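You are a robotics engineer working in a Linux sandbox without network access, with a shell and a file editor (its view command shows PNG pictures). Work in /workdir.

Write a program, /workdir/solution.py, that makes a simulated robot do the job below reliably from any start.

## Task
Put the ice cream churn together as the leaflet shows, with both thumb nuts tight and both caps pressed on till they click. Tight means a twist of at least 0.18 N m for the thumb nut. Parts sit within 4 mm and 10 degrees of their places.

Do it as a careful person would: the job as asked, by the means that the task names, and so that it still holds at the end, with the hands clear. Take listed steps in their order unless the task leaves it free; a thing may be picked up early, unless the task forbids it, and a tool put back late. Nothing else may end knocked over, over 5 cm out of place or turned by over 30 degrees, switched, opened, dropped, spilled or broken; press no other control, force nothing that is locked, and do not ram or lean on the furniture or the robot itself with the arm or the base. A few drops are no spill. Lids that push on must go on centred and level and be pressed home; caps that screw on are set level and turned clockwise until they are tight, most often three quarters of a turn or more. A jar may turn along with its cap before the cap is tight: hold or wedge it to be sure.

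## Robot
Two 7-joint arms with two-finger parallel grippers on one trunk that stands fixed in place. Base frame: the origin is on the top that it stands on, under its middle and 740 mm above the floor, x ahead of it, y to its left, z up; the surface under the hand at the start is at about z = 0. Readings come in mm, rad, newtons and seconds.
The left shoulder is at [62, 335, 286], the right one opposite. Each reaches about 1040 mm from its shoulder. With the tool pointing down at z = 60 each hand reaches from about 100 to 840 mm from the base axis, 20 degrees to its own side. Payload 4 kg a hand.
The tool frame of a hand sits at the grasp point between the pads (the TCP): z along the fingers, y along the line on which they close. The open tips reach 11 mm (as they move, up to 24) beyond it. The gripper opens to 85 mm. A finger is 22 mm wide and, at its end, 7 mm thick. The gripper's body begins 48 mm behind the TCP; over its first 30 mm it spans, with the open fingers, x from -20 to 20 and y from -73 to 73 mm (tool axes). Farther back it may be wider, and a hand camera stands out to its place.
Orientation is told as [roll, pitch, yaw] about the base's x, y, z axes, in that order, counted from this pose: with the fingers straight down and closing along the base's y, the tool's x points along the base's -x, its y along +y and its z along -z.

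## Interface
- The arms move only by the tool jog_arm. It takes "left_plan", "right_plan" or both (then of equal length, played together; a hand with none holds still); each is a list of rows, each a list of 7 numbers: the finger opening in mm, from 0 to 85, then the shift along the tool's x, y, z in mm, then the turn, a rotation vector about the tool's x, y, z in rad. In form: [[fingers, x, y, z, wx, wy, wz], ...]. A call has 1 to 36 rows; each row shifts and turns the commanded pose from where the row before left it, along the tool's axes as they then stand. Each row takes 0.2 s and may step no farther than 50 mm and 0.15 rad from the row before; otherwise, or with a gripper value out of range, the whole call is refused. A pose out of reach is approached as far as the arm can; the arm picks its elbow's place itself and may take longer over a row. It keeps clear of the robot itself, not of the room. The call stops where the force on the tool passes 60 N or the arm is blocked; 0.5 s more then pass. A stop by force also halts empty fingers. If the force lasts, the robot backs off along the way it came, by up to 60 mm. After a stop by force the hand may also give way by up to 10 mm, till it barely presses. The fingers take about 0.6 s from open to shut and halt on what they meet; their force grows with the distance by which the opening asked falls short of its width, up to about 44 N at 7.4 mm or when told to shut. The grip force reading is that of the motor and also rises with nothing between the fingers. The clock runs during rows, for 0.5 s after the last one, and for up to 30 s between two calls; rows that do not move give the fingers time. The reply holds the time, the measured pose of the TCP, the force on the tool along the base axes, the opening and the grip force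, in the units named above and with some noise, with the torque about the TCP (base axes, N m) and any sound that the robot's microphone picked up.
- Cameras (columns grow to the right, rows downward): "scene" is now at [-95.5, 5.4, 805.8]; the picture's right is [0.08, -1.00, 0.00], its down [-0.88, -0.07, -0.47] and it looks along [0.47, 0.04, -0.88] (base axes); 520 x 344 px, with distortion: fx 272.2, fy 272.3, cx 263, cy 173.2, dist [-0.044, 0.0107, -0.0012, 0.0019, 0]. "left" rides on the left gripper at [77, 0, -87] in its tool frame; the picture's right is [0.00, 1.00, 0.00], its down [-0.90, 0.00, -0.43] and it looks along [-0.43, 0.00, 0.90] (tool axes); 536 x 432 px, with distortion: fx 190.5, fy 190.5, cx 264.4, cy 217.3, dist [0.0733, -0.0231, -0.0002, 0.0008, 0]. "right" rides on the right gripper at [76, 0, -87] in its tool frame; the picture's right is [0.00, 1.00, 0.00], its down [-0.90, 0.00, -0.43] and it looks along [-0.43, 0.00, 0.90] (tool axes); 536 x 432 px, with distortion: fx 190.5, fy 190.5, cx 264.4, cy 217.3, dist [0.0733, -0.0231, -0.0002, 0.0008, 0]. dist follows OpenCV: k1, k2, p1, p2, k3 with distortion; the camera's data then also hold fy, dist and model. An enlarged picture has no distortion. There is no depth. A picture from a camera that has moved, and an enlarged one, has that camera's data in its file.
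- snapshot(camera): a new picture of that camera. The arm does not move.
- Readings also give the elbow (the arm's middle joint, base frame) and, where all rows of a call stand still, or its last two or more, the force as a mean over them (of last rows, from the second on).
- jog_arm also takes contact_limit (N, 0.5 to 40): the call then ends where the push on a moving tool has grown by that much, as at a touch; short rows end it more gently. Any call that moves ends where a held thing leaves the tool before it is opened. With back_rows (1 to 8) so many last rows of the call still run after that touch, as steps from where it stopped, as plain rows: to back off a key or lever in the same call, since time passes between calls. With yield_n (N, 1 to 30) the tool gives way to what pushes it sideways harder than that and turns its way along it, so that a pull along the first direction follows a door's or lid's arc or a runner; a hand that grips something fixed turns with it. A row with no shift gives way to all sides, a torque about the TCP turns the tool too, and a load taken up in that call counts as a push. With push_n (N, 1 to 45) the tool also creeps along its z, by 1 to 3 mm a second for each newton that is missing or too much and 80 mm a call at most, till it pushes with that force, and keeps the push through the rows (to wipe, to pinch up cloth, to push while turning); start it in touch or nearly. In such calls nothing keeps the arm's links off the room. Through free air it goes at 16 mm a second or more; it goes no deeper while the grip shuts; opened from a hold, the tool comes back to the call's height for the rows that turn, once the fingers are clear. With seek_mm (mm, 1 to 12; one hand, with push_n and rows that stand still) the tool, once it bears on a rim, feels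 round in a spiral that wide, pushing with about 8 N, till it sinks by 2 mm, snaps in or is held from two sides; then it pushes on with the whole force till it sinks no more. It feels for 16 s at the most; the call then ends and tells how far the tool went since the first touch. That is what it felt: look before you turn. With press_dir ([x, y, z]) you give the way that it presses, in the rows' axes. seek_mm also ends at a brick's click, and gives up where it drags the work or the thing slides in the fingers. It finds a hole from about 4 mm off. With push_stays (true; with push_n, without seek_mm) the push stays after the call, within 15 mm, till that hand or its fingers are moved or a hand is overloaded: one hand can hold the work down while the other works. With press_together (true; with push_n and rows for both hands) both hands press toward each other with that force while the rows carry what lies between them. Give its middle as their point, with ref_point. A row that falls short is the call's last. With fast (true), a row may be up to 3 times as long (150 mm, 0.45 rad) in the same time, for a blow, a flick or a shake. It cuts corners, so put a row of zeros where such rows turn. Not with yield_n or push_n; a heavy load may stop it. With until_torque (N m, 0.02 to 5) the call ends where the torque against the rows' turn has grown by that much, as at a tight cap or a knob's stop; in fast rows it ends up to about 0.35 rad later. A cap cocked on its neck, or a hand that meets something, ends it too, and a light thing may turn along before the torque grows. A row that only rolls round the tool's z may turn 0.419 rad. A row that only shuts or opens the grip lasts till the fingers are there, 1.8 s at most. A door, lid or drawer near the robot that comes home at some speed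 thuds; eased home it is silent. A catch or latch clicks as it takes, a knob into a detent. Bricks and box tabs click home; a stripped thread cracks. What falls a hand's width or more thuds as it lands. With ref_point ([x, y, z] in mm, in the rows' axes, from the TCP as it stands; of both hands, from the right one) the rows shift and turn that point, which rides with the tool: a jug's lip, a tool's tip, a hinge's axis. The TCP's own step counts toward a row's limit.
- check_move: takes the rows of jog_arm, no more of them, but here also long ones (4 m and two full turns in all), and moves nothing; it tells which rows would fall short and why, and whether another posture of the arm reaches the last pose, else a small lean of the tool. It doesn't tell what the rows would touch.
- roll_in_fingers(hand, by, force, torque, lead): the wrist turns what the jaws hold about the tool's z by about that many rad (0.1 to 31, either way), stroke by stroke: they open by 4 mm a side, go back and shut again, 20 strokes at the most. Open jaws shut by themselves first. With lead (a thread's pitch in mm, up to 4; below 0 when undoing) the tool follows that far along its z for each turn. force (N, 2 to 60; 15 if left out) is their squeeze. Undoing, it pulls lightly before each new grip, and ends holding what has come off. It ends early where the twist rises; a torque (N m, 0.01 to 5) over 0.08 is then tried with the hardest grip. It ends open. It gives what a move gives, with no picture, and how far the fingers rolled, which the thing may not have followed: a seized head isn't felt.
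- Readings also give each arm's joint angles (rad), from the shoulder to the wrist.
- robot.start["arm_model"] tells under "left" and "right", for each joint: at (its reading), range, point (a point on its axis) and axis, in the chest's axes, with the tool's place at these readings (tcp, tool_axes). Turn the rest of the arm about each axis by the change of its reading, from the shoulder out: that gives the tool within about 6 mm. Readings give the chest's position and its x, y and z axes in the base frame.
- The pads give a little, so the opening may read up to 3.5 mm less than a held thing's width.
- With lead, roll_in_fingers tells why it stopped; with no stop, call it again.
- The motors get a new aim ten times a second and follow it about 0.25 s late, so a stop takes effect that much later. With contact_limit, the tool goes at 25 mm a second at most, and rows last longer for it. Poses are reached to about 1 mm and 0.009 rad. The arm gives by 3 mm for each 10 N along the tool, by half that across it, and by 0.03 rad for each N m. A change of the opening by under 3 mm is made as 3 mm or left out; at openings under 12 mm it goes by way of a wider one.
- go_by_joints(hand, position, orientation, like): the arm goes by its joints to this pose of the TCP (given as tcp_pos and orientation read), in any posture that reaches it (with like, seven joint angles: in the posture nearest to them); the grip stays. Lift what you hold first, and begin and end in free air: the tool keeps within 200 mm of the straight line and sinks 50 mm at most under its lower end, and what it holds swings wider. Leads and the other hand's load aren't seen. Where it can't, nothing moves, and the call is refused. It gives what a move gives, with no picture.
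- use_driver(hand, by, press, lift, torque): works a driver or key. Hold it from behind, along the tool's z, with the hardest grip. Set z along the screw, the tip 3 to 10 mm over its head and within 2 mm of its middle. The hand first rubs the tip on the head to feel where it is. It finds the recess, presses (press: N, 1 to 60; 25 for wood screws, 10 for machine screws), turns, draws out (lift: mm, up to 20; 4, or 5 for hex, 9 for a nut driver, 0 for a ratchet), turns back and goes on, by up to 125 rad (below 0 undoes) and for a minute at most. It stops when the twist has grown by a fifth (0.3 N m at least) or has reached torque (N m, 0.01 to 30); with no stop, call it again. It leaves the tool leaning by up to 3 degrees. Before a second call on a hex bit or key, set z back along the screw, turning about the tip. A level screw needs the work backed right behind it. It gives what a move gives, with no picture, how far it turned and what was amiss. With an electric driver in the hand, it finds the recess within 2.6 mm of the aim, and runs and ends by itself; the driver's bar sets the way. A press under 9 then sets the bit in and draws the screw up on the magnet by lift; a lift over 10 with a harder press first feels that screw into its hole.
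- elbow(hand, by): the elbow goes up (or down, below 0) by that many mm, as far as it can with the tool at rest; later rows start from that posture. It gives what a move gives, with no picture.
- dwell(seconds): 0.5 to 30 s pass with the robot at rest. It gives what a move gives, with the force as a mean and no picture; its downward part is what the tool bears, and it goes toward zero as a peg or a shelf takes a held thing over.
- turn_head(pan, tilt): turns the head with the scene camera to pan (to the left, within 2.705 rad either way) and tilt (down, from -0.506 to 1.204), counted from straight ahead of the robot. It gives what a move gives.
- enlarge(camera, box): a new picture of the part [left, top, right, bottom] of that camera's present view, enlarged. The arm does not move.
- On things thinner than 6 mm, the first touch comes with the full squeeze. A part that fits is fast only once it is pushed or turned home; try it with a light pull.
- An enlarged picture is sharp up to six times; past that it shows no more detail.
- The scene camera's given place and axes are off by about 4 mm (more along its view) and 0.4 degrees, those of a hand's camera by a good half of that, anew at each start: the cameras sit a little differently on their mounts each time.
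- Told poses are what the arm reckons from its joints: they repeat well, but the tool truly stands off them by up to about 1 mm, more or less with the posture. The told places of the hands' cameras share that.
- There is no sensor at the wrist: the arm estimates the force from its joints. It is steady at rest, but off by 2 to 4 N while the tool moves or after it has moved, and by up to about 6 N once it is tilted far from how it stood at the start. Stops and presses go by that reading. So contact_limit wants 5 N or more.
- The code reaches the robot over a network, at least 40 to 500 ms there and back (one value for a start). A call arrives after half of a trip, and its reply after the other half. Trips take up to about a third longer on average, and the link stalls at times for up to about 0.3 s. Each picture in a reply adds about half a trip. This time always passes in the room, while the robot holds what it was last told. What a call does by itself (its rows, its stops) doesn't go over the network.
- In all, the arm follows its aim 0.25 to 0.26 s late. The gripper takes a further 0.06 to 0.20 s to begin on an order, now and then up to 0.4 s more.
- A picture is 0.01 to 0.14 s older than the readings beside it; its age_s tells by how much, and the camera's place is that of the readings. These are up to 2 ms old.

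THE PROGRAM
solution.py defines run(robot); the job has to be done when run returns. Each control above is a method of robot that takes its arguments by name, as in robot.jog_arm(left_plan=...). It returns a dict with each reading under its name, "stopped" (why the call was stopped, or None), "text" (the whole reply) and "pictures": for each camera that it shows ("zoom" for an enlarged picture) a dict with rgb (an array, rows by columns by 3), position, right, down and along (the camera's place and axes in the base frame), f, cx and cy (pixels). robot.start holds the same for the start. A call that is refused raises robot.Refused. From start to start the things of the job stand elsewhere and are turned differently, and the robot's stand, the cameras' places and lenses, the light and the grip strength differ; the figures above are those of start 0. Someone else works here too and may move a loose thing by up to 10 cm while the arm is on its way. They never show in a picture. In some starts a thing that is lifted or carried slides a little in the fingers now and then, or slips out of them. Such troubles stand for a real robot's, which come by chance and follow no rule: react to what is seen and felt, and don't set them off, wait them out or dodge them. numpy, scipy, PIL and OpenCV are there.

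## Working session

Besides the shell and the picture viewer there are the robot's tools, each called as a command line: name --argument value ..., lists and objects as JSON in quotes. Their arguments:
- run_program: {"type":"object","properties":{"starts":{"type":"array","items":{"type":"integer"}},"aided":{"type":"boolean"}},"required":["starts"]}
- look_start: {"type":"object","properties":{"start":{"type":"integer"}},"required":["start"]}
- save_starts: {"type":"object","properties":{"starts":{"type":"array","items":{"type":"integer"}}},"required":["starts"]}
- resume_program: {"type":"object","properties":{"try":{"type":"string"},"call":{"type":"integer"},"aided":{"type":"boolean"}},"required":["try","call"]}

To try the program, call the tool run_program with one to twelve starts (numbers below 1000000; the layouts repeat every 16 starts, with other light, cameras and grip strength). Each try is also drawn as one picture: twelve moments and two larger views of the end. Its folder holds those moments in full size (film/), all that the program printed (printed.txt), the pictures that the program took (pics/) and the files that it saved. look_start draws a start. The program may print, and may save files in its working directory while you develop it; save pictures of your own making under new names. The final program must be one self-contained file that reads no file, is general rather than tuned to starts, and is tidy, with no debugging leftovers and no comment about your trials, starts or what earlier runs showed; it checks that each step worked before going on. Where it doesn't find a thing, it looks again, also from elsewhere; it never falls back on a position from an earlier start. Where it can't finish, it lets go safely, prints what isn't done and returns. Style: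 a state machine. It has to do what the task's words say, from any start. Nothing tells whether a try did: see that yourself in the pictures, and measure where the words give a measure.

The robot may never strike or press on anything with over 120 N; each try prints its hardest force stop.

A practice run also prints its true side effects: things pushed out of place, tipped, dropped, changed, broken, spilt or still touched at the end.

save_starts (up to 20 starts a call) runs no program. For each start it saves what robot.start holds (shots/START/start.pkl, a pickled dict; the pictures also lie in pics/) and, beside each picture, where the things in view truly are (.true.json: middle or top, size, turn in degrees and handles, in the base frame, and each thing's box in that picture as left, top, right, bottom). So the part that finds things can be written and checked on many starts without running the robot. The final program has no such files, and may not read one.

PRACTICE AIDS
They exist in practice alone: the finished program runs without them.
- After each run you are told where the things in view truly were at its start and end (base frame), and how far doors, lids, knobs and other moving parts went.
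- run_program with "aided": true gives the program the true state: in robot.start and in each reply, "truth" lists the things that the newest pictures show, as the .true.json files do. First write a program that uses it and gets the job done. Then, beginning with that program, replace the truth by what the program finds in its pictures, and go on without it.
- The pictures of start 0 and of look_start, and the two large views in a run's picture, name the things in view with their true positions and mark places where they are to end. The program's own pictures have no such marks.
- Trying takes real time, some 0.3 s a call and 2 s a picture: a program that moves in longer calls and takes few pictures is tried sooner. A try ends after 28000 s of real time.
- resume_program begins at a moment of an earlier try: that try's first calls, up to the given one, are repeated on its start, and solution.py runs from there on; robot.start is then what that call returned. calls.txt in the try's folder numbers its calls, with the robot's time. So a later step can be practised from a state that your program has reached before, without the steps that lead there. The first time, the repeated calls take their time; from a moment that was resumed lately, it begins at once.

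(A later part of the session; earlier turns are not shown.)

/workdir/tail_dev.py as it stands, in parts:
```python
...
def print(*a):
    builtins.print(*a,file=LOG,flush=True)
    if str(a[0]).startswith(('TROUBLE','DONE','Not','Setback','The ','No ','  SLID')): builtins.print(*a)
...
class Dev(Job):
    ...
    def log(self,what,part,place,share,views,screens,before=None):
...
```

run_program --starts '[37,38,42,45]' --aided true

```text
start 37: the program ran to its end; ended at 1295 s after 804 calls; force stops 0; side effects: none; picture: runs/040_start37/film.png
truly, at the start (base frame, mm): churn tub middle [222.0, 106.0, 81.0], turned -23.0 degrees; cream can middle [177.0, -118.0, 53.0], turned 167.0 degrees; dasher shaft middle [165.0, -250.0, 83.0], turned 90.0 degrees; can lid middle [331.0, -107.0, 13.0], turned -119.0 degrees; wooden scraper middle [330.0, -250.0, 51.0], turned 90.0 degrees; wooden scraper middle [270.0, -250.0, 51.0], turned 90.0 degrees; bridge bar middle [174.0, 429.0, 5.0], turned 98.0 degrees; bearing collar middle [310.0, 327.0, 4.0], turned -149.0 degrees; crank arm middle [393.0, 36.0, 37.0], turned -85.0 degrees; crank grip middle [394.0, 457.0, 25.0], turned 35.0 degrees; thumb nut middle [259.0, 558.0, 8.0], turned 103.0 degrees; thumb nut middle [396.0, 253.0, 8.0], turned 87.0 degrees; shaft cap middle [299.0, 447.0, 9.0], turned -135.0 degrees; grip cap middle [227.0, 269.0, 8.0], turned -95.0 degrees
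truly, at the end (base frame, mm): churn tub middle [222.0, 106.0, 81.0], turned -23.0 degrees; cream can middle [222.0, 107.0, 65.0], turned -110.0 degrees; can lid middle [222.0, 106.0, 124.0], turned -84.0 degrees; bridge bar middle [221.0, 105.0, 141.0], turned -43.0 degrees; bearing collar middle [310.0, 327.0, 4.0], turned -149.0 degrees; crank arm middle [393.0, 36.0, 37.0], turned -85.0 degrees; crank grip middle [394.0, 457.0, 25.0], turned 35.0 degrees; thumb nut middle [259.0, 558.0, 8.0], turned 103.0 degrees; thumb nut middle [396.0, 253.0, 8.0], turned 87.0 degrees; shaft cap middle [299.0, 447.0, 9.0], turned -135.0 degrees
  SLID dasher 0.2 0.48 0.66 [-0.01 -0.02 -6.96]
Setback: the scraper slipped out of the left hand.
Setback: the scraper is no longer where it was.
  SLID lid 0.2 0.15 0.68 [-0.38 -0.75 -6.68]
The bridge did not go in.
The bridge did not go in.
The bridge did not go in.
Setback: the left hand has no free way.
The bridge did not go in.
The bridge did not go in.
Setback: the bridge slipped out of the left hand.
The bridge is not on its seat.
Not found: bridge.
Not done: bridge, collar, thumb nut, thumb nut, crank arm, shaft cap, crank grip, grip cap.

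start 38: the program ran to its end; ended at 1978 s after 780 calls; force stops 0; side effects: none; picture: runs/040_start38/film.png
truly, at the start (base frame, mm): churn tub middle [150.0, 134.0, 81.0], turned 93.0 degrees; cream can middle [-50.0, 134.0, 53.0], turned 9.0 degrees; dasher shaft middle [115.0, -200.0, 83.0], turned 90.0 degrees; can lid middle [333.0, 85.0, 13.0], turned -110.0 degrees; wooden scraper middle [280.0, -200.0, 51.0], turned 90.0 degrees; wooden scraper middle [220.0, -200.0, 51.0], turned 90.0 degrees; bridge bar middle [83.0, 571.0, 5.0], turned 86.0 degrees; bearing collar middle [206.0, 392.0, 4.0], turned -129.0 degrees; crank arm middle [322.0, 609.0, 37.0], turned 165.0 degrees; crank grip middle [270.0, 291.0, 25.0], turned -132.0 degrees; thumb nut middle [368.0, 403.0, 8.0], turned 178.0 degrees; thumb nut middle [178.0, 464.0, 8.0], turned 71.0 degrees; shaft cap middle [237.0, 561.0, 9.0], turned -170.0 degrees; grip cap middle [221.0, 470.0, 8.0], turned -96.0 degrees
truly, at the end (base frame, mm): churn tub middle [150.0, 135.0, 81.0], turned 93.0 degrees; cream can middle [150.0, 136.0, 65.0], turned 163.0 degrees; dasher shaft middle [150.0, 136.0, 99.0], turned 92.0 degrees; can lid middle [151.0, 135.0, 124.0], turned -62.0 degrees; wooden scraper middle [149.0, 168.0, 79.0], turned 92.0 degrees; wooden scraper middle [152.0, 104.0, 78.0], turned 92.0 degrees; bridge bar middle [151.0, 135.0, 143.0], turned -87.0 degrees; bearing collar middle [150.0, 136.0, 152.0], turned -155.0 degrees; crank arm middle [152.0, 104.0, 192.0], turned -88.0 degrees; crank grip middle [153.0, 69.0, 194.0], turned -115.0 degrees; thumb nut middle [145.0, 234.0, 156.0], turned 118.0 degrees; thumb nut middle [156.0, 36.0, 156.0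], turned -30.0 degrees; shaft cap middle [150.0, 136.0, 181.0], turned 57.0 degrees; grip cap middle [153.0, 68.0, 228.0], turned 145.0 degrees
Setback: the scraper is no longer where it was.
The churn is put together.

start 42: the program ran to its end; ended at 1448 s after 625 calls; force stops 0; side effects: none; picture: runs/040_start42/film.png
truly, at the start (base frame, mm): churn tub middle [315.0, -21.0, 81.0], turned -43.0 degrees; cream can middle [146.0, 168.0, 53.0], turned 123.0 degrees; dasher shaft middle [11.0, -152.0, 83.0], turned 45.0 degrees; can lid middle [220.0, -207.0, 13.0], turned 31.0 degrees; wooden scraper middle [127.0, -269.0, 51.0], turned 45.0 degrees; wooden scraper middle [85.0, -226.0, 51.0], turned 45.0 degrees; bridge bar middle [366.0, 283.0, 5.0], turned 41.0 degrees; bearing collar middle [571.0, 104.0, 4.0], turned 32.0 degrees; crank arm middle [615.0, 201.0, 37.0], turned 179.0 degrees; crank grip middle [499.0, 214.0, 25.0], turned 129.0 degrees; thumb nut middle [497.0, 146.0, 8.0], turned -119.0 degrees; thumb nut middle [739.0, 337.0, 8.0], turned 10.0 degrees; shaft cap middle [389.0, 157.0, 9.0], turned -79.0 degrees; grip cap middle [592.0, 292.0, 8.0], turned 168.0 degrees; leaflet middle [339.0, 502.0, 133.0], turned 45.0 degrees
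truly, at the end (base frame, mm): churn tub middle [315.0, -20.0, 81.0], turned -43.0 degrees; cream can middle [316.0, -20.0, 65.0], turned 172.0 degrees; dasher shaft middle [316.0, -19.0, 99.0], turned 139.0 degrees; can lid middle [316.0, -19.0, 124.0], turned 95.0 degrees; bridge bar middle [315.0, -19.0, 143.0], turned -43.0 degrees; bearing collar middle [315.0, -18.0, 152.0], turned 21.0 degrees; crank arm middle [291.0, 3.0, 192.0], turned 139.0 degrees; crank grip middle [264.0, 26.0, 193.0], turned 88.0 degrees; thumb nut middle [242.0, 47.0, 156.0], turned -99.0 degrees; thumb nut middle [388.0, -87.0, 156.0], turned -43.0 degrees; shaft cap middle [315.0, -18.0, 181.0], turned -151.0 degrees; grip cap middle [264.0, 28.0, 227.0], turned 111.0 degrees; leaflet middle [339.0, 502.0, 133.0], turned 45.0 degrees
  SLID cream can 0.2 0.47 0.78 [-0.31  0.91 -0.82]
The churn is put together.

start 45: the program ran to its end; ended at 1412 s after 638 calls; force stops 0; side effects: none; picture: runs/040_start45/film.png
truly, at the start (base frame, mm): churn tub middle [364.0, 60.0, 81.0], turned 45.0 degrees; cream can middle [153.0, -13.0, 53.0], turned 66.0 degrees; dasher shaft middle [81.0, -152.0, 83.0], turned 45.0 degrees; can lid middle [311.0, -177.0, 13.0], turned 129.0 degrees; wooden scraper middle [198.0, -269.0, 51.0], turned 45.0 degrees; wooden scraper middle [156.0, -226.0, 51.0], turned 45.0 degrees; bridge bar middle [553.0, 294.0, 5.0], turned 37.0 degrees; bearing collar middle [639.0, 180.0, 4.0], turned -157.0 degrees; crank arm middle [744.0, 293.0, 37.0], turned 31.0 degrees; crank grip middle [572.0, 206.0, 25.0], turned 173.0 degrees; thumb nut middle [329.0, 197.0, 8.0], turned -61.0 degrees; thumb nut middle [727.0, 174.0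, 8.0], turned -55.0 degrees; shaft cap middle [627.0, 276.0, 9.0], turned -37.0 degrees; grip cap middle [549.0, 43.0, 8.0], turned -143.0 degrees; leaflet middle [403.0, 499.0, 133.0], turned 60.0 degrees
truly, at the end (base frame, mm): churn tub middle [364.0, 60.0, 81.0], turned 45.0 degrees; cream can middle [364.0, 59.0, 65.0], turned 67.0 degrees; dasher shaft middle [364.0, 59.0, 99.0], turned -137.0 degrees; can lid middle [364.0, 59.0, 124.0], turned 143.0 degrees; bridge bar middle [364.0, 61.0, 143.0], turned 45.0 degrees; bearing collar middle [364.0, 60.0, 152.0], turned -173.0 degrees; crank arm middle [388.0, 82.0, 192.0], turned 44.0 degrees; crank grip middle [413.0, 107.0, 194.0], turned 157.0 degrees; thumb nut middle [294.0, -10.0, 156.0], turned -89.0 degrees; thumb nut middle [433.0, 130.0, 156.0], turned -74.0 degrees; shaft cap middle [365.0, 60.0, 181.0], turned -98.0 degrees; grip cap middle [414.0, 107.0, 227.0], turned -128.0 degrees; leaflet middle [403.0, 499.0, 133.0], turned 60.0 degrees
The cream can is not where it was.
The churn is put together.
```

```bash
cd /workdir && python3 an.py 040_start37 040_start38
```

```text
== 040_start37
  SLID dasher 0.2 0.48 0.66 [-0.01 -0.02 -6.96]
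    * 239 heard: thud | stopped in row 13 (left hand): the held thing left the tool; the commanded pose is now the measured one
Setback: the scraper slipped out of the left hand.
found scraper rest 1 [262.6 -49.3   6. ] 120 | true-mine [-1.5  0.6 -0. ] yaw 30.0 tilt 90 z [0.0, 12.0] call 253
PLAN scraper left effort 12.7 rest 1 polar [ -1.09 419.05 27.01 0.04 -0.52] spot (0, ([183.95, -94.17]), ([ -1.25, 446.25, 42.05, -1.58, 1.05])) call 254 t 342.6
[21] locate scraper 0.34 err [-0.2, 0.1, -0.1]
[22] locate scraper 0.31 err [-0.5, 0.4, -0.1]
Setback: the scraper is no longer where it was.
found scraper rest 0 [ 327.9 -250.2   22. ] 91 | true-mine [2.1 0.2 0.5] yaw 90.0 tilt 0 z [22.0, 79.0] call 304
found scraper rest 0 [ 336.  -244.8   22. ] 89 | true-mine [-6.  -5.2  0.5] yaw 90.0 tilt 0 z [22.0, 79.0] call 334
found scraper rest 0 [ 340.7 -250.9   22. ] 89 | true-mine [-10.7   0.9   0.5] yaw 90.0 tilt 0 z [22.0, 79.0] call 347
found scraper rest 1 [259.7 -44.9   6. ] 120 | true-mine [ 1.6 -3.7  0. ] yaw 30.0 tilt 90 z [0.0, 12.0] call 358
PLAN scraper right effort 12.7 rest 1 polar [ 1. 351.84 24.68 1.1 0.87] spot (0, ([233.45, -43.67]), ([ 0.99, 339.99, 49.38, -1.3 , -0.7 ])) call 359 t 440.7
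[23] locate scraper 0.44 err [0.0, -0.9, -0.0]
PLAN scraper right effort 12.7 rest 1 polar [ 1. 351.58 26.42 -2.06 -0.7 ] spot (0, ([233.45, -43.67]), ([ 0.98, 340.44, 45.96, 1.84, 0.87])) call 367 t 458.9
[24] locate scraper 0.35 err [-0.5, -0.3, -0.1]
[25] locate scraper 0.41 err [-0.6, 0.2, -0.2]
[34] seated scraper 0.44 err [2.5, -0.4, -8.5]
  down 6 off seat [-0.1  0.5 26. ] force [-0.9 -1.3  0.9]
[42] seated scraper 0.41 err [1.2, -0.8, -2.8]
  SLID lid 0.2 0.15 0.68 [-0.38 -0.75 -6.68]
[57] held bridge 0.22 err [1.3, 0.1, -3.1]
[58] held bridge 0.23 err [1.2, 0.5, -3.6]
[59] held bridge 0.27 err [1.0, 0.2, -3.0]
  down 6 off seat [ 0.4 -0.8 27.5] force [ 0.2 -0.9 -0.6]
[60] held bridge 0.26 err [1.1, 0.3, -3.1]
  down 12 off seat [ 0.3 -0.9 27.6] force [ 0.4 -0.7  0.9]
The bridge did not go in.
[62] held bridge 0.28 err [1.5, 0.7, -3.5]
[63] held bridge 0.15 err [1.1, 1.2, -5.7]
[64] held bridge 0.13 err [1.8, 1.4, -5.9]
  down 6 off seat [ 0.2 -0.3 30.2] force [-1.5 -0.3  1. ]
[65] held bridge 0.17 err [2.2, 0.4, -5.7]
  down 12 off seat [-0.4 -0.2 30. ] force [-1.1 -0.2  0.7]
The bridge did not go in.
[67] held bridge 0.22 err [2.5, 0.9, -5.6]
[68] held bridge 0.18 err [3.2, 0.6, -5.4]
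[69] held bridge 0.2 err [2.6, 0.5, -6.0]
  down 6 off seat [-0.6  0.6 30.4] force [-0.8 -0.9 -0.6]
[70] held bridge 0.2 err [3.3, 0.6, -6.1]
  down 12 off seat [-0.3  0.5 30.6] force [-0.1 -0.7  1. ]
The bridge did not go in.
    ? (row 35: the arm would meet the robot's body; short by 3.0 mm and 0.03
    ? (row 36: the arm would meet the robot's body; short by 5.0 mm and 0.07
Setback: the left hand has no free way.
...
[76] seated bridge 0.26 err [-1.3, 0.2, -1.0]
[77] seated bridge 0.24 err [-1.2, 0.5, -0.8]
[78] seated bridge 0.23 err [-2.4, -0.8, -1.2]
[79] seated bridge 0.21 err [-0.7, 0.3, -0.1]
The bridge is not on its seat.
    ? (row 31: joint 1 at its end (1 is at the shoulder); short by 22.0 mm a
    ? (row 33: joint 1 at its end (1 is at the shoulder); short by 10.0 mm a
    ? (row 31: joint 1, 6 at its end (1 is at the shoulder); short by 11.0 m
    ? (row 34: joint 1 at its end (1 is at the shoulder); short by 28.0 mm a
    ? (row 9: the arm would meet the robot's body; short by 30.0 mm and 0.03
Not found: bridge.
Not done: bridge, collar, thumb nut, thumb nut, crank arm, shaft cap, crank grip, grip cap.
== 040_start38
[23] locate scraper 0.42 err [-0.2, 0.5, 0.5]
PLAN scraper left effort 13.0 rest 0 polar [ -1.28 557.58 88.54 -0.28 -0. ] spot None call 293 t 487.6
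[25] locate scraper 0.31 err [-0.9, 0.7, 0.5]
Setback: the scraper is no longer where it was.
found scraper rest 0 [ 219.7 -200.4   22. ] 90 | true-mine [0.3 0.4 0.5] yaw 90.0 tilt 0 z [22.0, 79.0] call 314
PLAN scraper left effort 15.2 rest 0 polar [ -1.28 557.34 88.54 -0.29 -0. ] spot None call 315 t 509.6
PLAN thumb nut left effort 7.4 rest 0 polar [ 0.24 320.34 26.97 0.02 0. ] spot (0, ([328.92, 209.3 ]), ([ -0.44, 297.47, 26.97, 0.18, 0. ])) call 461 t 809.8
PLAN thumb nut left effort 7.3 rest 0 polar [ 0.22 316.79 26.96 0.04 0. ] spot (0, ([328.92, 209.3 ]), ([ -0.44, 297.47, 26.97, 0.18, 0. ])) call 470 t 838.2
found thumb nut rest 0 [327.9 209.4   0. ] 75 | true-mine [ 0.1 -0.4  0. ] yaw 148.0 tilt 0 z [0.0, 16.0] call 497
PLAN thumb nut left effort 11.0 rest 0 polar [ 0.8 177.53 29.36 -0.28 -0.4 ] spot (0, ([326.17, 484.29]), ([ 0.51, 307.76, 29.36, 0.01, -0.4 ])) call 538 t 1271.9
PLAN thumb nut left effort 10.1 rest 0 polar [ 0.82 177.75 29.38 -0.3 -0.4 ] spot (0, ([326.17, 484.29]), ([ 0.51, 307.76, 29.36, 0.01, -0.4 ])) call 547 t 1298.8
found thumb nut rest 0 [326.7 483.5   0. ] 0 | true-mine [-0.7 -0.5  0. ] yaw 71.0 tilt 0 z [0.0, 16.0] call 572
The churn is put together.
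```

View /workdir/runs/040_start37/film.png

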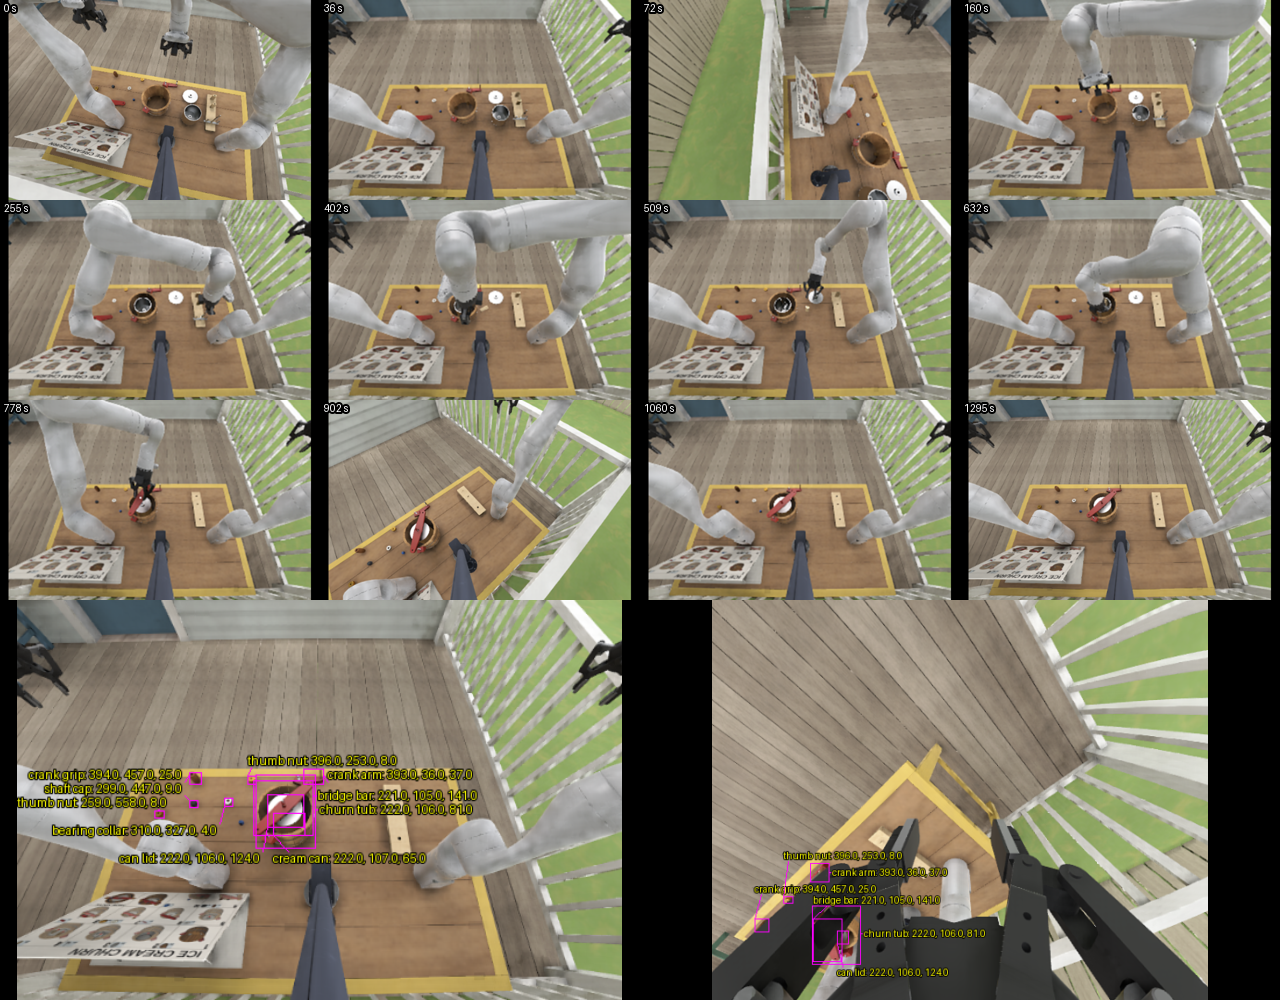

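```bash
cd /workdir && awk '/PLAN bridge/{f=1} f' runs/040_start37/log.txt | cut -c1-230 | head -60
```

```text
PLAN bridge right effort 8.0 rest 0 polar [  1.43 768.    24.28   0.28   0.2 ] spot None call 502 t 698.8
PLAN bridge left effort 9.3 rest 0 polar [  0.71 148.55  24.86   1.    -0.6 ] spot None call 502 t 698.8
[52] locate bridge 0.92 at [174.3 429.2  -0.1] 97.8 moved [ 3.1  0.3 -0.1] [ 0. -0. -0.] | true-mine [-0.3 -0.2  0.1] yaw 98.0 tilt 0 z [0.0, 10.0]
PLAN bridge left effort 8.8 rest 0 polar [  0.73 149.96  24.78   0.98  -0.6 ] spot None call 511 t 724.7
[53] locate bridge 0.93 at [174.7 429.3  -0.2] 97.9 moved [ 0.  -0.4 -0.1] [ 0. -0.  0.] | true-mine [-0.7 -0.3  0.2] yaw 98.0 tilt 0 z [0.0, 10.0]
[54] locate bridge 0.85 at [174.7 429.2  -0.3] 97.9 moved [-0.1 -0.  -0.2] [ 0. -0. -0.] | true-mine [-0.7 -0.2  0.3] yaw 98.0 tilt 0 z [0.0, 10.0]
gap 42.1 force [-0.7 -0.6  1.3] tool [-0.47  0.13 -0.12]
[55] held bridge 0.81 at [174.4 429.2  -0.3] 97.8 moved [ 0.1 -0.1  0. ] [-0.  -0.2 -0.2] | true-mine [-0.4 -0.2  0.3] yaw 98.0 tilt 0 z [0.0, 10.0]
[56] locate tub 0.83 at [222.7 105.5  -0.5] 157.3 moved [ 0.4  0.3 -0.4] [-0.   0.  -0.2] | true-mine [-0.7  0.5  0.5] yaw -23.0 tilt 0 z [0.0, 162.0]
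[57] held bridge 0.22 at [254.7 184.9 202.1] -22.5 moved [-0.1 -0.1 -0.4] [-0.1 -0.4 -0.1] | true-mine [ 1.3  0.1 -3.1] yaw -25.0 tilt 1 z [199.0, 209.0]
[58] held bridge 0.23 at [222.9 105.5 171.6] -22.7 moved [ 0.4 -0.   0.1] [-0.  -0.5 -0. ] | true-mine [ 1.2  0.5 -3.6] yaw -25.0 tilt 1 z [167.0, 180.0]
[59] held bridge 0.27 at [223.1 104.7 165. ] -22.7 moved [ 0.4 -0.  -0.3] [-0.  -0.5  0. ] | true-mine [ 1.   0.2 -3. ] yaw -25.0 tilt 1 z [162.0, 172.0]
  down 6 off seat [ 0.4 -0.8 27.5] force [ 0.2 -0.9 -0.6]
[60] held bridge 0.26 at [223.  104.6 165.1] -22.7 moved [-0.  -0.1  0.1] [0.  0.1 0.1] | true-mine [ 1.1  0.3 -3.1] yaw -25.0 tilt 1 z [162.0, 172.0]
  down 12 off seat [ 0.3 -0.9 27.6] force [ 0.4 -0.7  0.9]
The bridge did not go in.
[61] locate tub 0.82 at [222.1 105.9  -0.3] 157.4 moved [ 0.7 -0.1  0.2] [-0.  -0.   0.2] | true-mine [-0.1  0.1  0.3] yaw -23.0 tilt 0 z [0.0, 162.0]
[62] held bridge 0.28 at [208.5  19.3 236.5] -22.8 moved [ 0.  -0.3 -0.1] [-0.1 -0.1 -0.1] | true-mine [ 1.5  0.7 -3.5] yaw -25.0 tilt 1 z [231.0, 246.0]
[63] held bridge 0.15 at [221.9 105.8 170.7] -22.9 moved [ 0.1 -0.1 -1. ] [-0.1 -0.7 -0.1] | true-mine [ 1.1  1.2 -5.7] yaw -26.0 tilt 1 z [163.0, 177.0]
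[64] held bridge 0.13 at [222.2 105.6 167.9] -22.8 moved [-0.  -0.1 -0.2] [0.  0.2 0. ] | true-mine [ 1.8  1.4 -5.9] yaw -26.0 tilt 0 z [162.0, 172.0]
  down 6 off seat [ 0.2 -0.3 30.2] force [-1.5 -0.3  1. ]
[65] held bridge 0.17 at [221.7 105.6 167.7] -22.9 moved [-0.5 -0.2 -0.2] [-0.1  0.3 -0. ] | true-mine [ 2.2  0.4 -5.7] yaw -26.0 tilt 0 z [162.0, 172.0]
  down 12 off seat [-0.4 -0.2 30. ] force [-1.1 -0.2  0.7]
The bridge did not go in.
[66] locate tub 0.83 at [221.9 105.9  -0.4] 157.5 moved [ 0.2 -0.  -0.1] [-0.  0.  0.] | true-mine [0.1 0.1 0.4] yaw -23.0 tilt 0 z [0.0, 162.0]
[67] held bridge 0.22 at [208.4  20.2 236.6] -22.3 moved [-0.9 -0.2  0.3] [-0.   1.4  0.1] | true-mine [ 2.5  0.9 -5.6] yaw -26.0 tilt 1 z [230.0, 242.0]
[68] held bridge 0.18 at [221.8 106.4 171.4] -22.6 moved [-0.3 -0.1 -0.3] [-0.1  0.2 -0.1] | true-mine [ 3.2  0.6 -5.4] yaw -26.0 tilt 2 z [162.0, 180.0]
[69] held bridge 0.2 at [221.3 106.5 168. ] -22.7 moved [-0.1 -0.1  0.4] [-0.1  0.8 -0.1] | true-mine [ 2.6  0.5 -6. ] yaw -26.0 tilt 1 z [162.0, 172.0]
  down 6 off seat [-0.6  0.6 30.4] force [-0.8 -0.9 -0.6]
[70] held bridge 0.2 at [221.6 106.4 168.1] -22.5 moved [ 0.2 -0.   0.2] [0.  0.  0.1] | true-mine [ 3.3  0.6 -6.1] yaw -26.0 tilt 1 z [162.0, 172.0]
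  down 12 off seat [-0.3  0.5 30.6] force [-0.1 -0.7  1. ]
The bridge did not go in.
    ? left hand would fall short: row 35, 36 (row 35: the arm would meet the robot's body; short by 3.0 mm and 0.035 rad; another posture of the arm reaches the last pose)
    ? left hand would fall short: row 36 (row 36: the arm would meet the robot's body; short by 5.0 mm and 0.07 rad; another posture of the arm reaches the last pose)
Setback: the left hand has no free way.
The bridge did not go in.
[71] locate tub 0.85 at [222.9 105.5  -0.7] 157.2 moved [-1.   0.  -0.2] [-0.   0.  -0.2] | true-mine [-0.9  0.5  0.7] yaw -23.0 tilt 0 z [0.0, 162.0]
[72] held bridge 0.29 at [253.9 184.7 202. ] -22.3 moved [-0.4 -0.1 -0.1] [-0.1  0.3 -0.1] | true-mine [ 3.1  0.3 -6. ] yaw -25.0 tilt 1 z [194.0, 208.0]
The bridge did not go in.
[73] locate tub 0.83 at [222.7 105.3  -0.6] 157.2 moved [0.1 0.2 0.1] [-0. -0. -0.] | true-mine [-0.7  0.7  0.6] yaw -23.0 tilt 0 z [0.0, 162.0]
[74] held bridge 0.14 at [255.8 184.7 201.5] -23.2 moved [ 0.1  0.  -0.4] [-0.2  0.6 -0.2] | true-mine [ 2.2  1.3 -5.5] yaw -26.0 tilt 11 z [175.0, 227.0]
    * 608 stopped in row 4 (left hand): the held thing left the tool; the commanded pose is now the measured one
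Setback: the bridge slipped out of the left hand.
[75] seated bridge 0.28 at [222.4 104.  137.2] -24.2 moved [ 0.3 -1.4 -0.3] [-0.1 -0.1 -1.4] | true-mine [-1.4  1.  -1.2] yaw -43.0 tilt 0 z [136.0, 146.0]
[76] seated bridge 0.26 at [222.4 104.8 137. ] -25.2 moved [-0.1 -0.6 -0.5] [-0.  -0.3 -2.4] | true-mine [-1.3  0.2 -1. ] yaw -43.0 tilt 0 z [136.0, 146.0]
[77] seated bridge 0.24 at [222.2 104.5 136.8] -25.3 moved [-0.1 -1.  -0.6] [-0.1 -0.2 -2.5] | true-mine [-1.2  0.5 -0.8] yaw -43.0 tilt 0 z [136.0, 146.0]
[78] seated bridge 0.23 at [223.5 105.8 137.2] -26.1 moved [ 0.6  0.7 -0.2] [ 0.1 -0.6 -3.3] | true-mine [-2.4 -0.8 -1.2] yaw -43.0 tilt 0 z [136.0, 146.0]
[79] seated bridge 0.21 at [221.7 104.7 136.1] -24.5 moved [-0.7 -0.9 -1.4] [-0.1 -0.1 -1.7] | true-mine [-0.7  0.3 -0.1] yaw -43.0 tilt 0 z [136.0, 146.0]
The bridge is not on its seat.
    posture 686 left [ 0.27  0.47 -0.9   1.36  0.37  1.49 -0.31]
    posture 695 left [-1.4  -0.71 -1.86  1.16 -0.69  1.71  0.55]
    ? left hand would fall short: row 31, 32, 33, 34 (row 31: joint 1 at its end (1 is at the shoulder); short by 22.0 mm and 0.052 rad; another posture of the arm reaches the last pose)
    ? left hand would fall short: row 33, 34, 35, 36 (row 33: joint 1 at its end (1 is at the shoulder); short by 10.0 mm and 0.017 rad; another posture of the arm reaches the last pose)
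    ? left hand would fall short: row 31, 32, 33, 34, 35, 36 (row 31: joint 1, 6 at its end (1 is at the shoulder); short by 11.0 mm and 0.017 rad; another posture of the arm reaches the last pose)
    ? left hand would fall short: row 34, 35, 36 (row 34: joint 1 at its end (1 is at the shoulder); short by 28.0 mm and 0.07 rad; another posture of the arm reaches the last pose)
    ? left hand would fall short: row 9, 10, 11, 12, 13, 14, 15, 16, 17, 18, 19, 20, 21, 22, 23, 24, 25, 26, 27, 28 (row 9: the arm would meet the robot's body; short by 30.0 mm and 0.035 rad; another posture of the arm reaches th
    ? left hand would fall short: row 9, 10, 11, 12, 13, 14, 15, 16, 17, 18, 19, 20, 21, 22, 23, 24, 25, 26, 27, 28 (row 9: the arm would meet the robot's body; short by 30.0 mm and 0.035 rad; another posture of the arm reaches th
    ? left hand would fall short: row 9, 10, 11, 12, 13, 14, 15, 16, 17, 18, 19, 20, 21, 22, 23, 24, 25, 26, 27, 28 (row 9: the arm would meet the robot's body; short by 30.0 mm and 0.035 rad; another posture of the arm reaches th
    posture 716 left [ 1.19  0.61 -1.09  1.25  0.53  1.58 -0.43]
Not found: bridge.
```

```bash
cd /workdir && R=runs/040_start37; ls $R | head -5; python3 mont.py m.png 3 $R/fit053.jpg $R/fit054.jpg $R/fit055.jpg $R/fit057.jpg $R/fit059.jpg $R/fit063.jpg; cat mont.py
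```

```text
calls.txt
film
film.png
fit000.jpg
fit001.jpg
import sys,glob
from PIL import Image, ImageDraw
out=sys.argv[1]; cols=int(sys.argv[2]); files=sys.argv[3:]
ims=[Image.open(f).convert('RGB') for f in files]
w=max(i.width for i in ims); h=max(i.height for i in ims)
rows=(len(ims)+cols-1)//cols
W=Image.new('RGB',(w*cols,h*rows))
d=ImageDraw.Draw(W)
for k,i in enumerate(ims):
    W.paste(i,(w*(k%cols),h*(k//cols))); d.text((w*(k%cols)+2,h*(k//cols)+2),files[k].split('/')[-1][:-4],fill=(255,255,0))
W.save(out)
```

View /workdir/m.png

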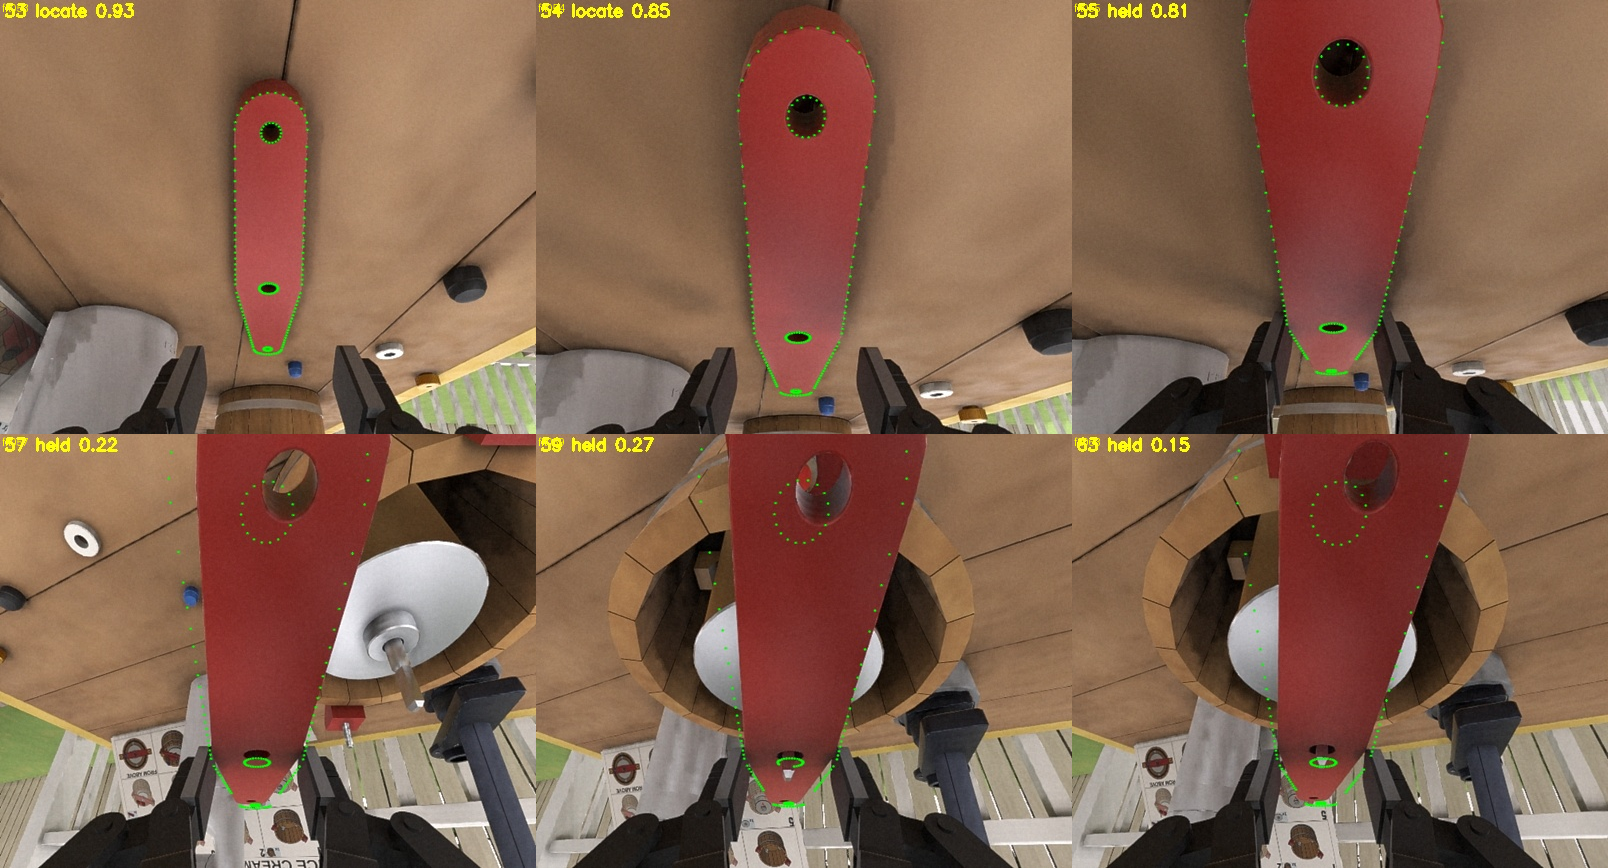

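```bash
cd /workdir && cat src/c_fit.py
```

```text
# ---------------------------------------------------------------------------------- pictures

class View:
    """A picture with its camera's pose. For a hand's camera, `tool` is the pose of that hand."""

    def __init__(self, picture, tool=None, gap=None, mount=None):
        self.rgb = picture["rgb"]
        self.focal = np.array([picture["f"], picture.get("fy", picture["f"])])
        self.centre = np.array([picture["cx"], picture["cy"]])
        self.distortion = picture.get("dist")
        self.picture = picture
        if tool is None:
            axes = np.c_[picture["right"], picture["down"], picture["along"]]
            self.camera = pose(picture["position"], Rotation.from_matrix(axes).as_rotvec())
        else:
            self.camera = tool @ mount
        self.tool, self.gap = tool, gap
        self.blurred = {}

    def pixels(self, points):
        """Where points, given in the camera's frame, lie in the picture."""
        depth = np.maximum(points[..., 2], 1e-3)
        x, y = points[..., 0] / depth, points[..., 1] / depth
        if self.distortion is not None:
            k1, k2, p1, p2, k3 = self.distortion
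            r2 = np.minimum(x * x + y * y, 3.2)
            scale = 1 + r2 * (k1 + r2 * (k2 + r2 * k3))
            x, y = (x * scale + 2 * p1 * x * y + p2 * (r2 + 2 * x * x),
                    y * scale + p1 * (r2 + 2 * y * y) + 2 * p2 * x * y)
        return np.stack([x, y], -1) * self.focal + self.centre

    def project(self, points):
        return self.pixels(apply(inverse(self.camera), points))

    def covers(self, pixels, border=2):
        height, width = self.rgb.shape[:2]
        return ((pixels[..., 0] > border) & (pixels[..., 0] < width - 1 - border)
                & (pixels[..., 1] > border) & (pixels[..., 1] < height - 1 - border))

    def frame_round(self, points, margin):
        """A box of the picture's own proportions that holds the points and a margin in mm round them."""
        points, size = apply(inverse(self.camera), points), np.array(self.rgb.shape[1::-1], float)
        pixels, margin = self.pixels(points), margin * self.focal[0] / max(points[:, 2].min(), 50)
        low, high = np.clip([pixels.min(0) - margin, pixels.max(0) + margin], 0, size)
        extent = size * np.clip(((high - low) / size).max(), 1 / 6, 1)
        corner = np.clip((low + high - extent) / 2, 0, size - extent)
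        return [int(value) for value in (*corner, *(corner + extent))]

    def colours(self, pixels, blur):
        """Lab colours at the pixels, in the picture blurred by so many pixels."""
        blur = round(blur, 1)
        if blur not in self.blurred:
            lab = cv2.cvtColor(self.rgb.astype(np.float32) / 255, cv2.COLOR_RGB2LAB)
            self.blurred[blur] = cv2.GaussianBlur(lab, (0, 0), blur)
        return sample(self.blurred[blur], pixels)


def sample(image, pixels):
    flat = pixels.reshape(-1, 2).astype(np.float32)
    grid = np.zeros(((len(flat) // 1024 + 1) * 1024, 2), np.float32)
    grid[:len(flat)] = flat
    values = cv2.remap(image, grid.reshape(-1, 1024, 2), None, cv2.INTER_LINEAR,
                       borderMode=cv2.BORDER_REPLICATE)
    values = values.reshape(len(grid), -1)[:len(flat)]
    return values.reshape(*pixels.shape[:-1], values.shape[1])


class Edges:
    """The edges of a shape that one view should show, with their normals in its picture."""

    def __init__(self, shape, place, view, screens=(), camera=None, margin=0.6):
        camera = view.camera if camera is None else camera
        back = inverse(place)
        screens = [(other, back @ where) for other, where in screens]
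        if view.tool is not None:
            screens.append((gripper_shape(view.gap), back @ view.tool))
        points, tangents = shape.outline(apply(back, camera[:3, 3]), screens, margin)
        into_camera = inverse(camera) @ place
        pixels = view.pixels(apply(into_camera, points))
        along = view.pixels(apply(into_camera, points + 0.1 * tangents)) - pixels
        length = np.linalg.norm(along, axis=1)
        self.scale = view.focal[0] / max(np.median(apply(into_camera, points)[:, 2]), 1) if len(points) else 1.0
        keep = view.covers(pixels, 4) & (length > 0.02 * self.scale)
        self.view, self.points, self.pixels = view, points[keep], pixels[keep]
        self.along = along[keep] / length[keep, None]
        self.normals = self.along[:, ::-1] * (1, -1)

    def blur_at(self, place, mark, radius):
        """How many mm a mark on the shape can shift unnoticed, going by the edges near it."""
        close = np.linalg.norm(self.points - mark, axis=1) < radius
        points = apply(place, self.points[close])
        rates = np.array([((self.view.project(points + way) - self.pixels[close]) * self.normals[close]).sum(1)
                          for way in np.eye(3)[:2]])
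        return 1 / np.sqrt(np.linalg.eigvalsh(rates @ rates.T)[0] + 0.01)

    def support(self, pixels, blur):
        """How well the picture shows these edges at each of several placings, from 0 to 1."""
        def contrast(way):
            step = way * max(1.0, blur)
            return np.linalg.norm(self.view.colours(pixels + step, blur)
                                  - self.view.colours(pixels - step, blur), axis=-1)
        across = np.maximum(contrast(self.normals) - contrast(self.along), 0)
        return (across / (across + 5)).sum(-1)

    def offsets(self, reach):
        """For each point, how many pixels away the nearest clear edge lies, and how clear it is."""
        steps = np.arange(-np.ceil(reach) - 2, np.ceil(reach) + 2.1, 0.5)
        across = self.pixels[:, None] + steps[None, :, None] * self.normals[:, None]
        profile = sum(self.view.colours(across + k * self.along[:, None], 0.9) for k in (-1.5, 0, 1.5)) / 3
        slope = np.linalg.norm(profile[:, 4:] - profile[:, :-4], axis=-1)
        before, middle, after = slope[:, :-2], slope[:, 1:-1], slope[:, 2:]
        clarity = middle ** 2 / (middle ** 2 + 9)
        steps = steps[3:-3]
        merit = (middle >= before) * (middle > after) * clarity * np.exp(-0.5 * (steps / (0.7 * reach)) ** 2)
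        rows, best = np.arange(len(merit)), merit.argmax(1)
        before, middle, after = before[rows, best], middle[rows, best], after[rows, best]
        fine = 0.25 * (before - after) / np.minimum(before - 2 * middle + after, -1e-6)
        return steps[best] + np.clip(fine, -0.3, 0.3), clarity[rows, best] * (merit[rows, best] > 0)


def adjust(shape, views, model, spread, screens=(), reaches=(5, 3.5, 2.5, 2, 1.5, 1.5), start=None):
    """Fit the parameters of model(parameters, view) -> (place, camera) to the edges in the views.

    `spread` is the likely size of each parameter. Returns them and the share of edges confirmed,
    taken in the direction in which it is least.
    """
    spread = np.asarray(spread, float)
    values = np.zeros(len(spread)) if start is None else np.array(start, float)
    share = 0.0
    for reach in reaches:
        matrix, vector = np.diag(spread ** -2), -values / spread ** 2
        confirmed, expected = np.zeros((2, 2)), 3 * np.eye(2)
        for view in views:
            place, camera = model(values, view)
            edges = Edges(shape, place, view, screens, camera)
            if len(edges.points) < 6:
                continue
            offsets, clarity = edges.offsets(reach)
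            rates = []
            for nudge in np.diag(spread * 1e-2):
                place, camera = model(values + nudge, view)
                moved = view.pixels(apply(inverse(camera) @ place, edges.points))
                rates.append(((moved - edges.pixels) * edges.normals).sum(1) / nudge.sum())
            rates = np.array(rates).T
            weights = 0.5 * clarity / (1 + (offsets / (0.5 * reach)) ** 2)
            matrix = matrix + rates.T @ (rates * weights[:, None])
            vector = vector + rates.T @ (weights * offsets)
            confirmed += edges.normals.T * (clarity * (np.abs(offsets) < 1.2)) @ edges.normals
            expected += edges.normals.T @ edges.normals
        values = values + np.linalg.solve(matrix, vector)
        share = np.linalg.eigvals(np.linalg.solve(expected, confirmed)).real.min()
    return values, share


def scan(shape, views, place, candidates, step, screens=()):
    """How well the views show the shape at each of many poses that lie `step` mm apart around `place`."""
    total = np.zeros(len(candidates))
    for view in views:
        edges = Edges(shape, place, view, screens)
        if len(edges.points) < 6:
            continue
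        blur = float(np.clip(0.5 * step * edges.scale, 0.9, 6))
        for first in range(0, len(candidates), 500):
            into_camera = inverse(view.camera) @ candidates[first:first + 500]
            points = edges.points @ into_camera[:, :3, :3].transpose(0, 2, 1) + into_camera[:, None, :3, 3]
            total[first:first + 500] += edges.support(view.pixels(points), blur) - 0.25 * len(edges.points)
    return total


def spaced(extent, step):
    return np.arange(-int(extent / step), int(extent / step) + 1) * step


def spread_out(places, extent, step):
    """Each of the poses, shifted over a level square."""
    shifts = np.zeros((len(spaced(extent, step)) ** 2, 4, 4))
    shifts[:, :2, 3] = np.stack(np.meshgrid(spaced(extent, step), spaced(extent, step)), -1).reshape(-1, 2)
    return (np.asarray(places)[:, None] + shifts).reshape(-1, 4, 4)


def peaks(places, scores, count, distance):
    """The indices of the best poses that lie at least so far apart."""
    scores, picked = scores.copy(), []
    while len(picked) < count and scores.max(initial=-np.inf) > -np.inf:
        picked.append(scores.argmax())
        scores[np.linalg.norm(places[:, :2, 3] - places[picked[-1], :2, 3], axis=1) < distance] = -np.inf
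    return picked


def level_search(shape, views, foot, lie, extent, swing=0.0, screens=(), count=4, cells=14):
    """The likeliest feet of a shape within `extent` mm and `swing` rad of one, keeping its height."""
    size = np.sqrt((apply(lie, np.concatenate(shape.points))[:, :2] ** 2).sum(1).mean())
    step = max(extent / cells, 0.4)
    feet = spread_out([foot @ upright(0, 0, 0, yaw) for yaw in spaced(swing, step / size)], extent, step)
    feet = feet[peaks(feet, scan(shape, views, foot @ lie, feet @ lie, step, screens), count, 2 * step)]
    if step <= 0.4:
        return list(feet)
    return [level_search(shape, views, foot, lie, 1.6 * step, min(swing, 1.6 * step / size), screens, 1, 4)[0]
            for foot in feet]


def nudged(place, values, pivot):
    """A pose shifted along and turned about the axes of the frame `pivot`."""
    return pivot @ pose(values[:3], values[3:]) @ inverse(pivot) @ place


def settle_on_edges(shape, views, place, spread, screens=(), pivot=None):
    """Refine a pose. `spread` tells how far it may shift along and turn about the pivot's axes."""
    pivot = place if pivot is None else pivot
    values, share = adjust(shape, views, lambda values, view: (nudged(place, values, pivot), view.camera),
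                           spread, screens)
    return nudged(place, values, pivot), share


def slide_search(shape, view, place, pivot, swing, screens):
    """Search for a shape that may have slid and swung between pads that close along the pivot's y."""
    for extent, step, swing, turn in ((10, 1.25, swing, 0.04), (2, 0.5, 0.12, 0.015)):
        turns = [nudged(place, (0, 0, 0, 0, pitch, 0), pivot) for pitch in spaced(swing, turn)]
        candidates = np.array([shifted(turned, pivot[:3, :3] @ (x, 0, z)) for turned in turns
                               for x in spaced(extent, step) for z in spaced(extent, step)])
        place = candidates[scan(shape, [view], place, candidates, step, screens).argmax()]
    return place
```

```bash
cd /workdir && cat > held_stats.py <<'E'
import re,glob,sys,collections,numpy as np
S=collections.defaultdict(list)
for d in sorted(sum((glob.glob('runs/'+p+'*') for p in sys.argv[1:]),[])):
    first=None
    for l in open(d+'/log.txt'):
        if l.startswith('gap'): first=None
        m=re.match(r'\[(\d+)\] held (.*?) ([\d.]+) at .*?true-mine \[(.*?)\]',l)
        if m:
            sh=float(m[3]); e=[float(x) for x in m[4].split()]
            if first is None: first=sh; continue
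            S[m[2]].append((sh/first,sh,np.hypot(e[0],e[1]),e[2],d[5:],m[1]))
for k,v in S.items():
    r=np.array([x[0] for x in v]); print(k,len(v),'ratio pct',np.percentile(r,[0,10,50]).round(2),'err pct',np.percentile([x[2] for x in v],[50,90,100]).round(1))
    print('    ',[(round(x[0],2),x[1],round(x[2],1),x[3],x[4][:3]+x[4][-2:],x[5]) for x in v if x[0]<0.6][:8])
E
python3 held_stats.py 038 039 040 | sed 's/np.float64//g'
```

```text
cream can 20 ratio pct [0.85 0.91 1.02] err pct [0.6 1.  1.2]
     []
dasher 18 ratio pct [0.88 0.93 0.99] err pct [0.6 1.1 1.3]
     []
scraper 61 ratio pct [0.   0.73 1.06] err pct [0.8 1.5 2.8]
     [(0.0, 0.0, (0.6), 0.1, '03819', '38'), (0.57, 0.3, (1.3), -0.6, '03840', '34'), (0.45, 0.24, (1.3), -0.7, '03840', '35'), (0.55, 0.29, (0.6), -5.1, '03840', '40'), (0.58, 0.28, (0.2), -10.6, '03937', '38')]
lid 16 ratio pct [0.98 1.02 1.06] err pct [0.8 1.5 1.7]
     []
bridge 26 ratio pct [0.16 0.2  0.35] err pct [1.2 2.9 3.4]
     [(0.42, 0.34, (0.6), -0.8, '03940', '50'), (0.27, 0.22, (1.3), -3.1, '04037', '57'), (0.28, 0.23, (1.3), -3.6, '04037', '58'), (0.33, 0.27, (1.0), -3.0, '04037', '59'), (0.32, 0.26, (1.1), -3.1, '04037', '60'), (0.35, 0.28, (1.7), -3.5, '04037', '62'), (0.19, 0.15, (1.6), -5.7, '04037', '63'), (0.16, 0.13, (2.3), -5.9, '04037', '64')]
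collar 10 ratio pct [0.95 0.95 0.98] err pct [0.9 1.3 1.3]
     []
thumb nut 22 ratio pct [0.93 0.96 0.99] err pct [0.6 1.7 2.1]
     []
crank arm 10 ratio pct [0.89 0.9  0.94] err pct [0.6 1.3 1.6]
     []
shaft cap 10 ratio pct [0.95 1.03 1.1 ] err pct [0.5 1.6 1.7]
     []
crank grip 10 ratio pct [0.93 0.95 0.98] err pct [0.5 1.2 1.7]
     []
grip cap 11 ratio pct [0.88 0.94 1.  ] err pct [0.7 1.2 1.2]
     []
```

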